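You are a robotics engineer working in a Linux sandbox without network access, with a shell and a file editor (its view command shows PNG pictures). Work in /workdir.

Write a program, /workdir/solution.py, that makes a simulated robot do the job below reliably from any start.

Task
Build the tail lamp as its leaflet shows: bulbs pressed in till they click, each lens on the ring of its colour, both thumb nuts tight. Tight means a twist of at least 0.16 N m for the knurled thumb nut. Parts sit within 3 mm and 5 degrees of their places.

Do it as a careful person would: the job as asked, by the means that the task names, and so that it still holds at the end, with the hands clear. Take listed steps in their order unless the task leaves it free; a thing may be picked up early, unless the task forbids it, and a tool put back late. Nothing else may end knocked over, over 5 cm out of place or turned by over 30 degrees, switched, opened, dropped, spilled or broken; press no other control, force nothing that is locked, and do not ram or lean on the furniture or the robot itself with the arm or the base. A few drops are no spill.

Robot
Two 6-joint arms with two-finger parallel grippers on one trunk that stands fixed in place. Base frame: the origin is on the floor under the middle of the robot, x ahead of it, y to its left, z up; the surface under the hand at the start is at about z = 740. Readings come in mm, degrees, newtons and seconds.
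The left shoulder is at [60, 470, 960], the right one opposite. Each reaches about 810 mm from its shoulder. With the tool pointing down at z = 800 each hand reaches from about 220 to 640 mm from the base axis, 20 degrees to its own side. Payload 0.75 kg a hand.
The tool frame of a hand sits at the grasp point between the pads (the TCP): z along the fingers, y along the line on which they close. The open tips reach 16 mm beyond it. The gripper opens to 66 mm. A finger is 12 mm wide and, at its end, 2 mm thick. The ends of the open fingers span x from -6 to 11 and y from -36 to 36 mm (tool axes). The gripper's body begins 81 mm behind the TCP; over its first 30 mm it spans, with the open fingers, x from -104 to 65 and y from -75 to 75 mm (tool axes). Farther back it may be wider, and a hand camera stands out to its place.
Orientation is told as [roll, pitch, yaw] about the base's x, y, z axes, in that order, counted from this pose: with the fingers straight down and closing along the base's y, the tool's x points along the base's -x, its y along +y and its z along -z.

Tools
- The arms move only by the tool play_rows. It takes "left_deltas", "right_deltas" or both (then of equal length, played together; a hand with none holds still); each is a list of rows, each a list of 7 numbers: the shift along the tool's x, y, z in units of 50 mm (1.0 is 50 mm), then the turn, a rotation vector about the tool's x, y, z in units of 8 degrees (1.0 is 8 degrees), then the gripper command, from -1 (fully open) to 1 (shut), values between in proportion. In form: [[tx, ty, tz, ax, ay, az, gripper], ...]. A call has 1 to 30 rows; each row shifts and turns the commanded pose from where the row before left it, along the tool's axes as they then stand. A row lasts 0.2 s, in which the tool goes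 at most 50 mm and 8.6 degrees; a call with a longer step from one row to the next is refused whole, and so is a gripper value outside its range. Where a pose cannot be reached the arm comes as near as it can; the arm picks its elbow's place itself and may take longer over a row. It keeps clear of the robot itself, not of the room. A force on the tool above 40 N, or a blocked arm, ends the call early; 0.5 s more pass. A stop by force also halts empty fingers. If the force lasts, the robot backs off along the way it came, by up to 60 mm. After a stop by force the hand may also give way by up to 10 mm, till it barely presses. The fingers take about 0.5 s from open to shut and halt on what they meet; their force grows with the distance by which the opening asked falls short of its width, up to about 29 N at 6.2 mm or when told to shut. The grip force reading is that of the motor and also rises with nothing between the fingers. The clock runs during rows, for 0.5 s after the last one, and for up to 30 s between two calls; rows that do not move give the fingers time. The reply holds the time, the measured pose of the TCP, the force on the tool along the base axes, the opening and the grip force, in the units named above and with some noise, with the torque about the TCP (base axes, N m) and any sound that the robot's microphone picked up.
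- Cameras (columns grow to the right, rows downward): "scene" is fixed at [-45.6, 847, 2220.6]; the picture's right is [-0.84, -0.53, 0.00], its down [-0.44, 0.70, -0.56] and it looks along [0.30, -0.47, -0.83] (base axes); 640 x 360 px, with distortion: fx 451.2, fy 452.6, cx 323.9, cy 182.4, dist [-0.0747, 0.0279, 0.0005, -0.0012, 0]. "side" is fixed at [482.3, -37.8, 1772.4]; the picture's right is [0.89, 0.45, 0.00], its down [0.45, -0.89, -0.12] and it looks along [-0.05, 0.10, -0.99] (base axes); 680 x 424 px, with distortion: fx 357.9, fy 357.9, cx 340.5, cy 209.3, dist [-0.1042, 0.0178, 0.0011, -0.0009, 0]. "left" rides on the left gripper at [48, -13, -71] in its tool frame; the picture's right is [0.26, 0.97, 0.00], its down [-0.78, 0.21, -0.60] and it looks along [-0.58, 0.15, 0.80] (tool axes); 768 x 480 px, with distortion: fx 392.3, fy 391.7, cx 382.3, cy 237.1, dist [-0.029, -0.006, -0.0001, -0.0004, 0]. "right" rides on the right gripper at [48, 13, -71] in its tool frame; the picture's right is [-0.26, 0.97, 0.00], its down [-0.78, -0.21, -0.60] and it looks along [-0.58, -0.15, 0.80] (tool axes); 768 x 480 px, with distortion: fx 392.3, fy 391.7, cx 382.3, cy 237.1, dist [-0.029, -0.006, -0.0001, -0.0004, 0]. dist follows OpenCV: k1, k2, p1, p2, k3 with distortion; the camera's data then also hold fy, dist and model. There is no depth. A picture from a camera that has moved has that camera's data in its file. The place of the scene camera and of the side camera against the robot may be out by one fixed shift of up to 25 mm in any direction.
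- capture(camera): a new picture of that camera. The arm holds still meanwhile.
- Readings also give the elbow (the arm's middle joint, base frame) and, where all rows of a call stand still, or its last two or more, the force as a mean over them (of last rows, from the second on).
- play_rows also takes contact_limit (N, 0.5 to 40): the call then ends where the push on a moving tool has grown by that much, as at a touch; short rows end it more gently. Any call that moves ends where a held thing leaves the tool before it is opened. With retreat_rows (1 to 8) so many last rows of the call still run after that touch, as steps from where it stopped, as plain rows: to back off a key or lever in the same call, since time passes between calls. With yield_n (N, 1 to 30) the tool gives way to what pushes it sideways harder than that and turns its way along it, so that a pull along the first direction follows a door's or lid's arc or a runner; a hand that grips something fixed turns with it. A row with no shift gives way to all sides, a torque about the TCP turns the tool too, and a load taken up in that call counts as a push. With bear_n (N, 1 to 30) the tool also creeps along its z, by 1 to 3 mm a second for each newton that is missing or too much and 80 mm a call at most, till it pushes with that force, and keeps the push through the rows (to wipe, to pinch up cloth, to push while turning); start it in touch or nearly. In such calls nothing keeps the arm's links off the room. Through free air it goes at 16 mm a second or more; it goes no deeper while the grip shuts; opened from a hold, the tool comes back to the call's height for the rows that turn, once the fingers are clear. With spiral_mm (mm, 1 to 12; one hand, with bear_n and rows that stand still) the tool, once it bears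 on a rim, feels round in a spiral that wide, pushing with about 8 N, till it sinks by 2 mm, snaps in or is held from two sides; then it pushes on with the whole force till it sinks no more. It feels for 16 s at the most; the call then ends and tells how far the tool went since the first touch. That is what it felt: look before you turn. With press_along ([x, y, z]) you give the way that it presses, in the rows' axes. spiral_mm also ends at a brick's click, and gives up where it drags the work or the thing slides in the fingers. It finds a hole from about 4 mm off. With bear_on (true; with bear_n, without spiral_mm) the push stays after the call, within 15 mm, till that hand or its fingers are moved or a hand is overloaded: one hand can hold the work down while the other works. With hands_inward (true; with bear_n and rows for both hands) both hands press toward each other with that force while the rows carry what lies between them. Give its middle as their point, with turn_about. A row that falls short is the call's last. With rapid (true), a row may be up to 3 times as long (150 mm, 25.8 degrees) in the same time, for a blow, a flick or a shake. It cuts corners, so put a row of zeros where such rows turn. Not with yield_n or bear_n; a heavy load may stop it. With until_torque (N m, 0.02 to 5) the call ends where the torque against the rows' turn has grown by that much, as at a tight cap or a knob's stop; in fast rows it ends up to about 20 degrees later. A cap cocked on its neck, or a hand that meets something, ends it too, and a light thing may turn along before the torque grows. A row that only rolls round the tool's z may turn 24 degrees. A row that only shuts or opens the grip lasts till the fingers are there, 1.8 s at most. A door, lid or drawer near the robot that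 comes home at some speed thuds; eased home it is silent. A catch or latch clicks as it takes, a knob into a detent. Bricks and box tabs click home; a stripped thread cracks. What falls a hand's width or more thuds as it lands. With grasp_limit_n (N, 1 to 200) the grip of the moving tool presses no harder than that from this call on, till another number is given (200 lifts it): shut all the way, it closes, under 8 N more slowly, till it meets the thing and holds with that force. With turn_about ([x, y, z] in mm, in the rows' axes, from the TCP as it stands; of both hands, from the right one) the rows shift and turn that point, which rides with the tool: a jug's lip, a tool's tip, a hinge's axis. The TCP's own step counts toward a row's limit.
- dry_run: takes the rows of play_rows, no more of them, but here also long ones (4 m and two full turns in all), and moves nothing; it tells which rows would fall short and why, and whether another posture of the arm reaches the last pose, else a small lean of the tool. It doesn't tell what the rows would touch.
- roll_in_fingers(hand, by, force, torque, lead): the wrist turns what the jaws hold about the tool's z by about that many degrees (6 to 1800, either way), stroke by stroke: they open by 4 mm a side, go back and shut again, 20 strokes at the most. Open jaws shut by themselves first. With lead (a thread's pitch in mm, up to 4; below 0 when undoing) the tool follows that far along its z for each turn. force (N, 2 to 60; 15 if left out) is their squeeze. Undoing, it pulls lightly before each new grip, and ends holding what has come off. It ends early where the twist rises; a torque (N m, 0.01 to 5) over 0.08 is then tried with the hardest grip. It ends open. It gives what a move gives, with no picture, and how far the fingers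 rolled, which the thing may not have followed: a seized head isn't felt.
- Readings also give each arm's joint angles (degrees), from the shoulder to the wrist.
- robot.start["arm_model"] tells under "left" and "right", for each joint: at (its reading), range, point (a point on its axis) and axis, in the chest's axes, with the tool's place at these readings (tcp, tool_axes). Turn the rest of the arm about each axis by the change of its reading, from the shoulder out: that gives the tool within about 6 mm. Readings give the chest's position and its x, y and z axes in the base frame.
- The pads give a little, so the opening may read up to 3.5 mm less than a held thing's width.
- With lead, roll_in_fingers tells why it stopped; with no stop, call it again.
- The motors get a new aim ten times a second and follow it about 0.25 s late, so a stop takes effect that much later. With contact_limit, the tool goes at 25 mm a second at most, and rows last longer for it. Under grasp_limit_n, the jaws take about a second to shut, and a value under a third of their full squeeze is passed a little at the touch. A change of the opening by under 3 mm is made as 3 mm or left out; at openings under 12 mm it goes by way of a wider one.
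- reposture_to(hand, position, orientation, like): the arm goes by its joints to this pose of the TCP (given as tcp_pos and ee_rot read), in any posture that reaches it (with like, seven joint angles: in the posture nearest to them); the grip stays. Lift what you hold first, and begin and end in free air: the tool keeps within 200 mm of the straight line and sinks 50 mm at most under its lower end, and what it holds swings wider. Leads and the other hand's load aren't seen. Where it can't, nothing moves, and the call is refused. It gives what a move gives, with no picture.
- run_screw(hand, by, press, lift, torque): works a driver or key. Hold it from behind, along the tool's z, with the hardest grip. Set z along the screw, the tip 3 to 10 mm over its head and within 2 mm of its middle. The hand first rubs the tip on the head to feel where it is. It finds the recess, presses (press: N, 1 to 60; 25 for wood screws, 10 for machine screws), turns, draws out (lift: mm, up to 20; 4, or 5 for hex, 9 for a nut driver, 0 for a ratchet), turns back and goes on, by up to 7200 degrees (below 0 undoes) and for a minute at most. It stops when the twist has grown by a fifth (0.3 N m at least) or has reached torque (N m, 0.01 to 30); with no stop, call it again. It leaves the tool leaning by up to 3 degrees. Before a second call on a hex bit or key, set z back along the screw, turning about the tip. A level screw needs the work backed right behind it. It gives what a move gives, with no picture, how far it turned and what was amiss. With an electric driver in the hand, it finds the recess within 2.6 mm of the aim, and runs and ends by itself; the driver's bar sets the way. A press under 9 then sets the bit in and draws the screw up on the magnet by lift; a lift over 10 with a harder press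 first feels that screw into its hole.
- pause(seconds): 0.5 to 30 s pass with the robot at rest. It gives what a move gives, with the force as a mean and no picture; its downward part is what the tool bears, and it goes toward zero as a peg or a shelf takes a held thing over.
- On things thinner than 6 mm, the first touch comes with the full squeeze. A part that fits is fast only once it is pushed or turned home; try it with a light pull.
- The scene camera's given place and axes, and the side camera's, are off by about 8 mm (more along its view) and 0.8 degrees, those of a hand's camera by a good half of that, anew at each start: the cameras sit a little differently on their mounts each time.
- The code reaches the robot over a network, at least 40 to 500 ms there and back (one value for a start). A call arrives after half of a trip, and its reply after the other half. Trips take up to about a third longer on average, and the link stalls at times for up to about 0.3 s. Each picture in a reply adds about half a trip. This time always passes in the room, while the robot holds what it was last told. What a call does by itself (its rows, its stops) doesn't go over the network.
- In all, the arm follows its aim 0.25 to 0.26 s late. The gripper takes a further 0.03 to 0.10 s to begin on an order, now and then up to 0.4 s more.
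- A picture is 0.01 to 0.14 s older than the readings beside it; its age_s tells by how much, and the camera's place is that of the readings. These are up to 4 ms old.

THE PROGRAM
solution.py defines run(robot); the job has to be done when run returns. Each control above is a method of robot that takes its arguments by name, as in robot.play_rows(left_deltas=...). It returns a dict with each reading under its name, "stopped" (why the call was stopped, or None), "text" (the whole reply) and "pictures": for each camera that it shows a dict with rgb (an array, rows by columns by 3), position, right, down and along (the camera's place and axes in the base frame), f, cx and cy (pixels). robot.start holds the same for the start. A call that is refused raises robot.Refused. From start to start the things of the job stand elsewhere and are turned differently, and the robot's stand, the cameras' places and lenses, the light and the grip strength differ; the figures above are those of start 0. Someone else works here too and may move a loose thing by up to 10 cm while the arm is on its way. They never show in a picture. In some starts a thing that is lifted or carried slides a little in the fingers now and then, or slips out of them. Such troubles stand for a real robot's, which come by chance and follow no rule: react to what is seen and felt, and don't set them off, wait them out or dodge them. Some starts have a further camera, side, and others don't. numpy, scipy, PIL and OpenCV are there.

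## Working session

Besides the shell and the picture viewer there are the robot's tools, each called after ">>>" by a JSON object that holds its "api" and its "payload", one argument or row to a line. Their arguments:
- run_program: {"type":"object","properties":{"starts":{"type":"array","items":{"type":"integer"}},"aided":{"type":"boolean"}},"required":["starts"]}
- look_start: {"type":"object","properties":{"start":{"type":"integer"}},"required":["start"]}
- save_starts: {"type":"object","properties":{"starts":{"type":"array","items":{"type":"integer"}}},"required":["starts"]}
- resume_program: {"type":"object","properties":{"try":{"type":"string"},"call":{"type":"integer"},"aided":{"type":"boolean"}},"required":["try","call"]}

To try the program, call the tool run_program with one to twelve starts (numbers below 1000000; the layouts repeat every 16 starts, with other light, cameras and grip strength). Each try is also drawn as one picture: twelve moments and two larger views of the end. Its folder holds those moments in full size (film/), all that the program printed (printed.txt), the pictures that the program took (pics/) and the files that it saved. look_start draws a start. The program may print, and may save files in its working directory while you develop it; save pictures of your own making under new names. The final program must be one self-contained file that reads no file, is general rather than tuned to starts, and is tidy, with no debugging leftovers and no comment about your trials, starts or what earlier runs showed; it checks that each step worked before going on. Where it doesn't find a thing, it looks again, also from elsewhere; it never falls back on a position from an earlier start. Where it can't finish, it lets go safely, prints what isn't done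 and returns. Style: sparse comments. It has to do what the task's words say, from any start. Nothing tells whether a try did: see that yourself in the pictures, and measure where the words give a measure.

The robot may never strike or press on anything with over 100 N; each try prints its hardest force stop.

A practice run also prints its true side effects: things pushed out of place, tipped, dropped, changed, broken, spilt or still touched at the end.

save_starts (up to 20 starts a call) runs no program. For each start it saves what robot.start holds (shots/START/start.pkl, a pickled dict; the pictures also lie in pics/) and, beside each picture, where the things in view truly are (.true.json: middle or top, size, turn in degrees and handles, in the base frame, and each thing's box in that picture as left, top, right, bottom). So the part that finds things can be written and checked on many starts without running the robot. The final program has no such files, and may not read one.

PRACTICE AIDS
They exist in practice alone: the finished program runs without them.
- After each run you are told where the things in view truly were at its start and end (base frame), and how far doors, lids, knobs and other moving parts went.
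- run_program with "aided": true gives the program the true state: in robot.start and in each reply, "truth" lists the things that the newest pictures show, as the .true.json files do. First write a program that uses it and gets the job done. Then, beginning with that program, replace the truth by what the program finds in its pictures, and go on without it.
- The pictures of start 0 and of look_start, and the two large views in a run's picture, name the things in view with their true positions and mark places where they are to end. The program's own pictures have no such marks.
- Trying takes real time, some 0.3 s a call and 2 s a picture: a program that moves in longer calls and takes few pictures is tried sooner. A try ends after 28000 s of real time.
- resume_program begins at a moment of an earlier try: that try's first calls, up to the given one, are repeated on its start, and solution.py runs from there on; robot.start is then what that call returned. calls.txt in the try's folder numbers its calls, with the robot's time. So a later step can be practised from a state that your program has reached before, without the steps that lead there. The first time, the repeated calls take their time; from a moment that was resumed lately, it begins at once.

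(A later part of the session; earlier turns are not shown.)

View /workdir/tmp/a.png

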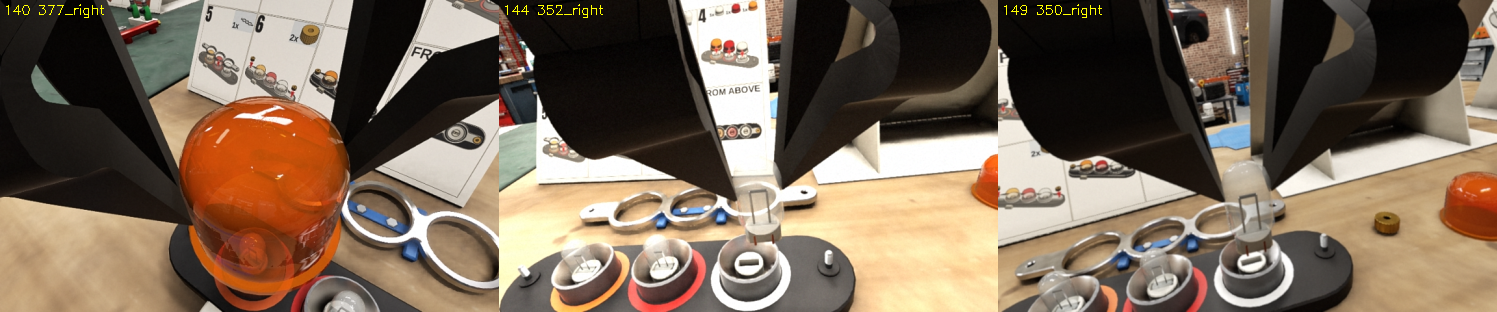

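View /workdir/tmp/b.png

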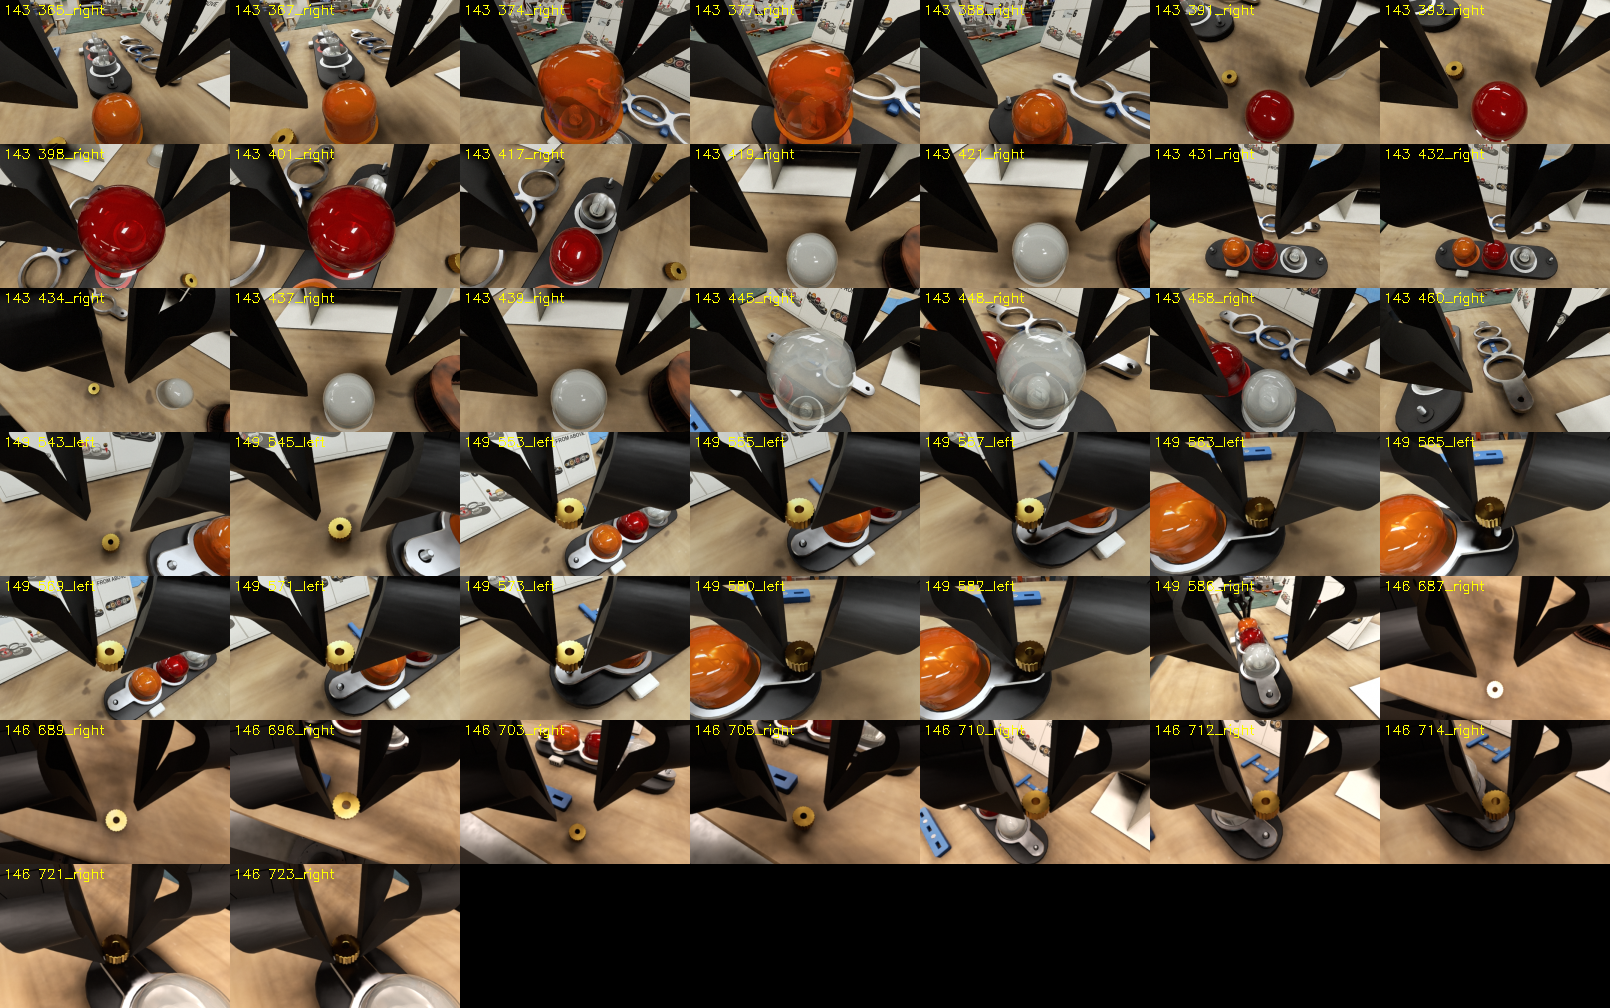

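View /workdir/tmp/c.png

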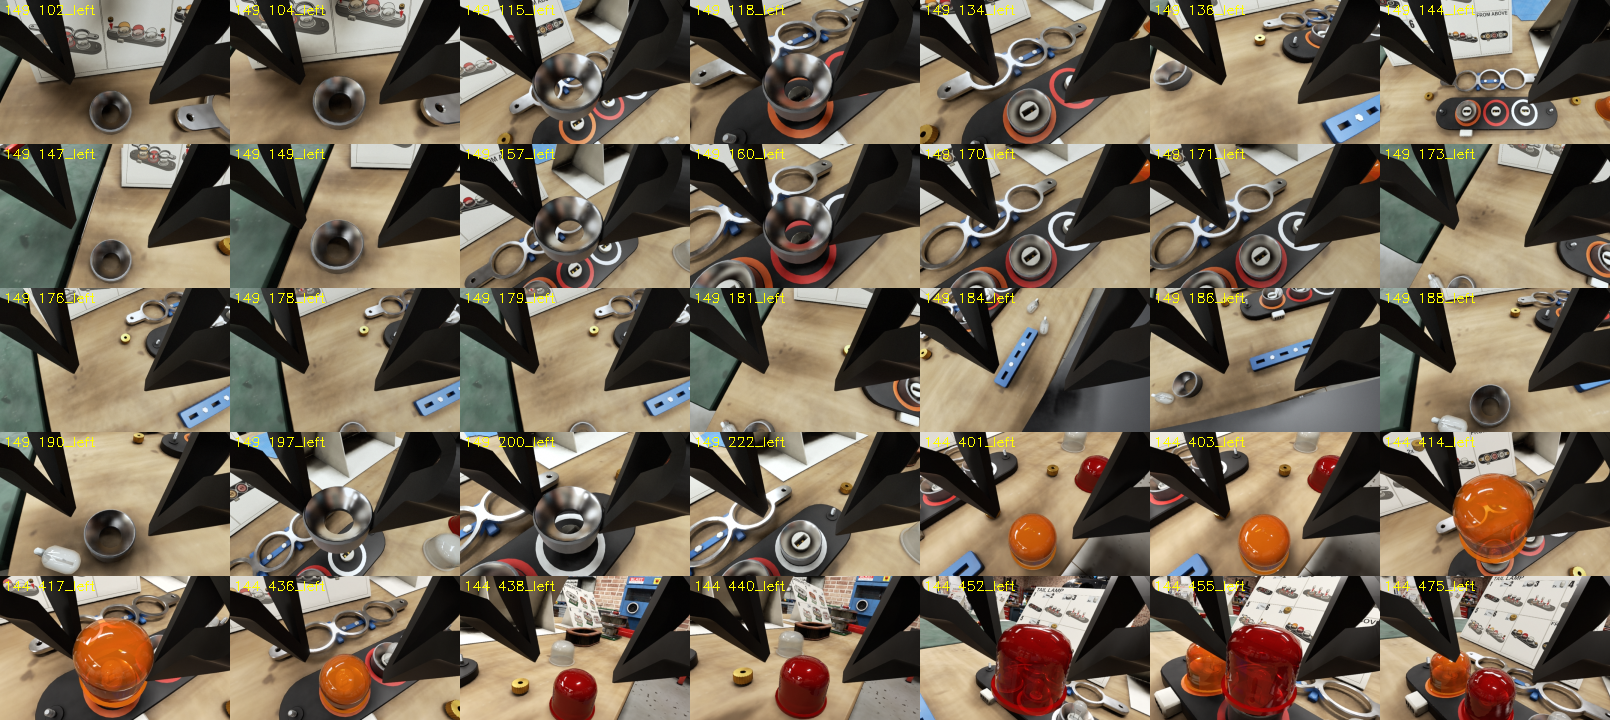

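```bash
cd /workdir && python - <<'EOF'
import glob,os,cv2,numpy as np
def pics(s,a,b): return sorted((p for p in glob.glob(f'runs/051_start{s}/pics/*.png') if a<=int(os.path.basename(p).split('_')[0])<=b),key=lambda p:int(os.path.basename(p).split('_')[0]))
def sheet(pp,cols,sc,out):
    ims=[]
    for p in pp:
        im=cv2.resize(cv2.imread(p)[::-1,::-1],None,fx=sc,fy=sc,interpolation=cv2.INTER_AREA); cv2.putText(im,p.split('/')[1][-3:]+' '+os.path.basename(p)[:-4],(3,14),0,0.45,(0,255,255),1); ims.append(im)
    while len(ims)%cols: ims.append(ims[0]*0)
    cv2.imwrite(out,np.vstack([np.hstack(ims[i:i+cols]) for i in range(0,len(ims),cols)]))
sheet(pics(142,104,205)+pics(143,102,226)+pics(150,807,839),8,0.26,'tmp/b.png')
sheet(pics(146,96,195)+pics(147,99,215)+pics(148,98,219),8,0.26,'tmp/c.png')
EOF
```

```text
(no output)
```

View /workdir/tmp/b.png

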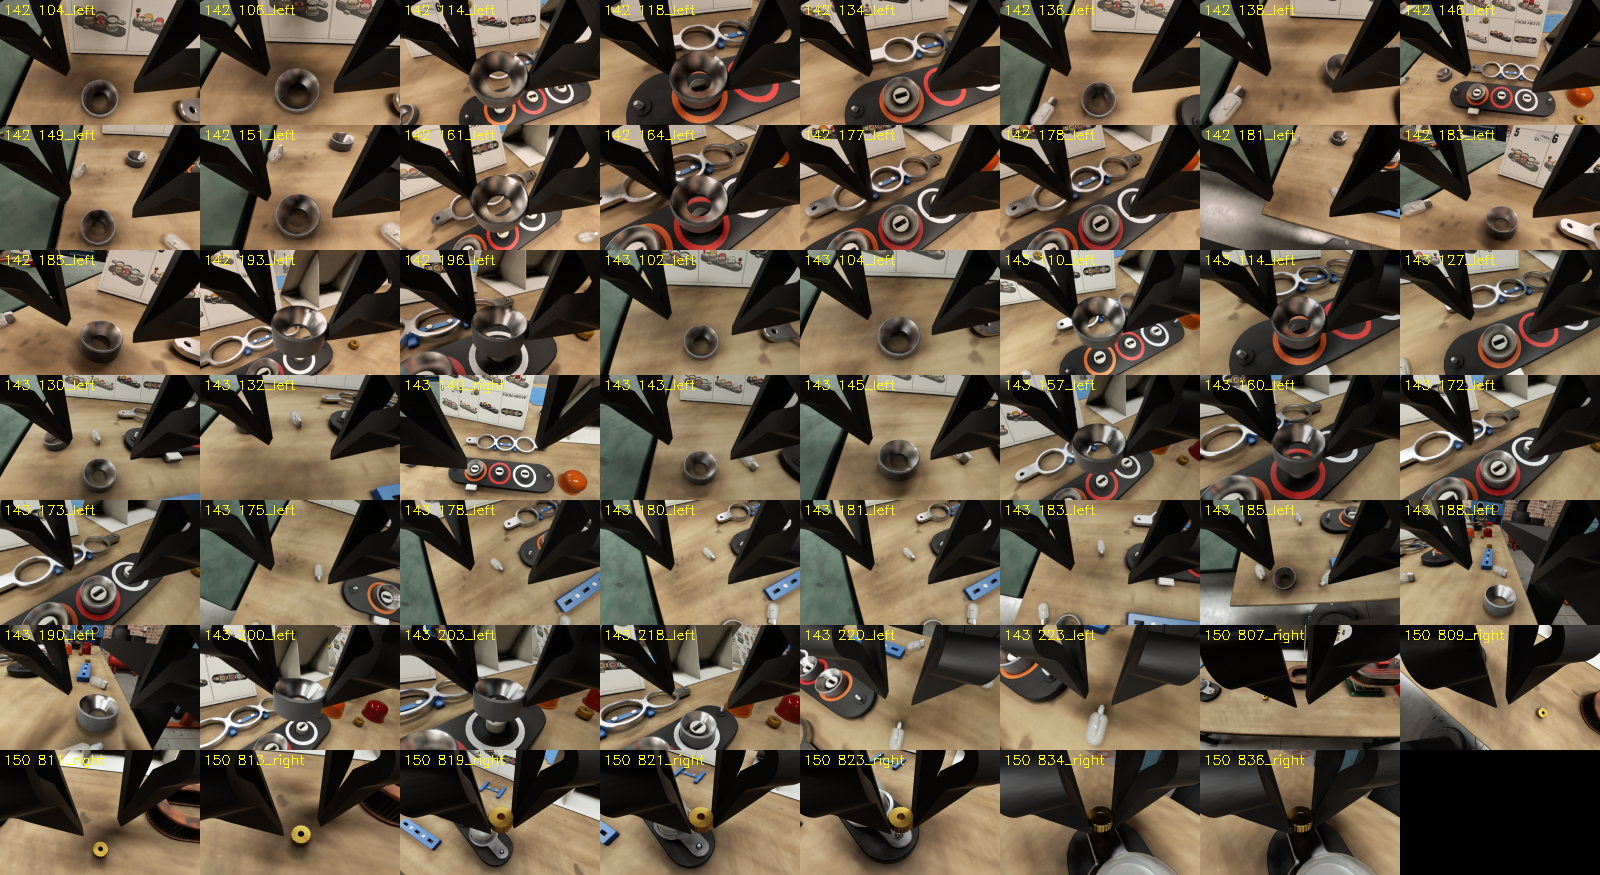

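View /workdir/tmp/c.png

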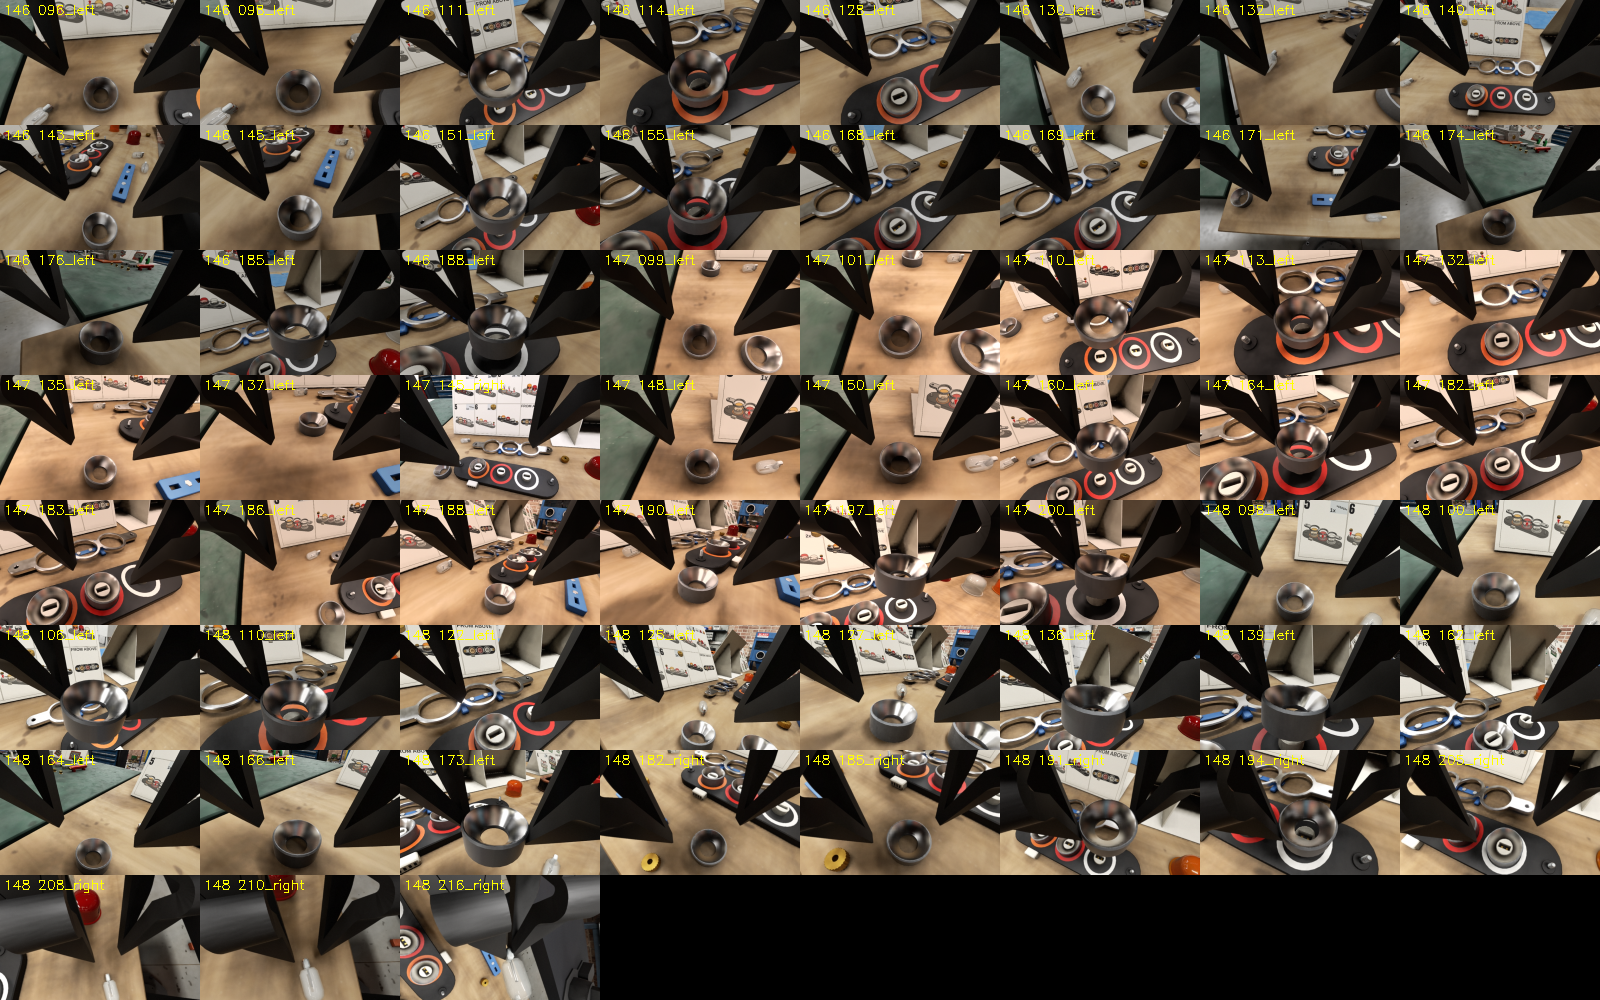

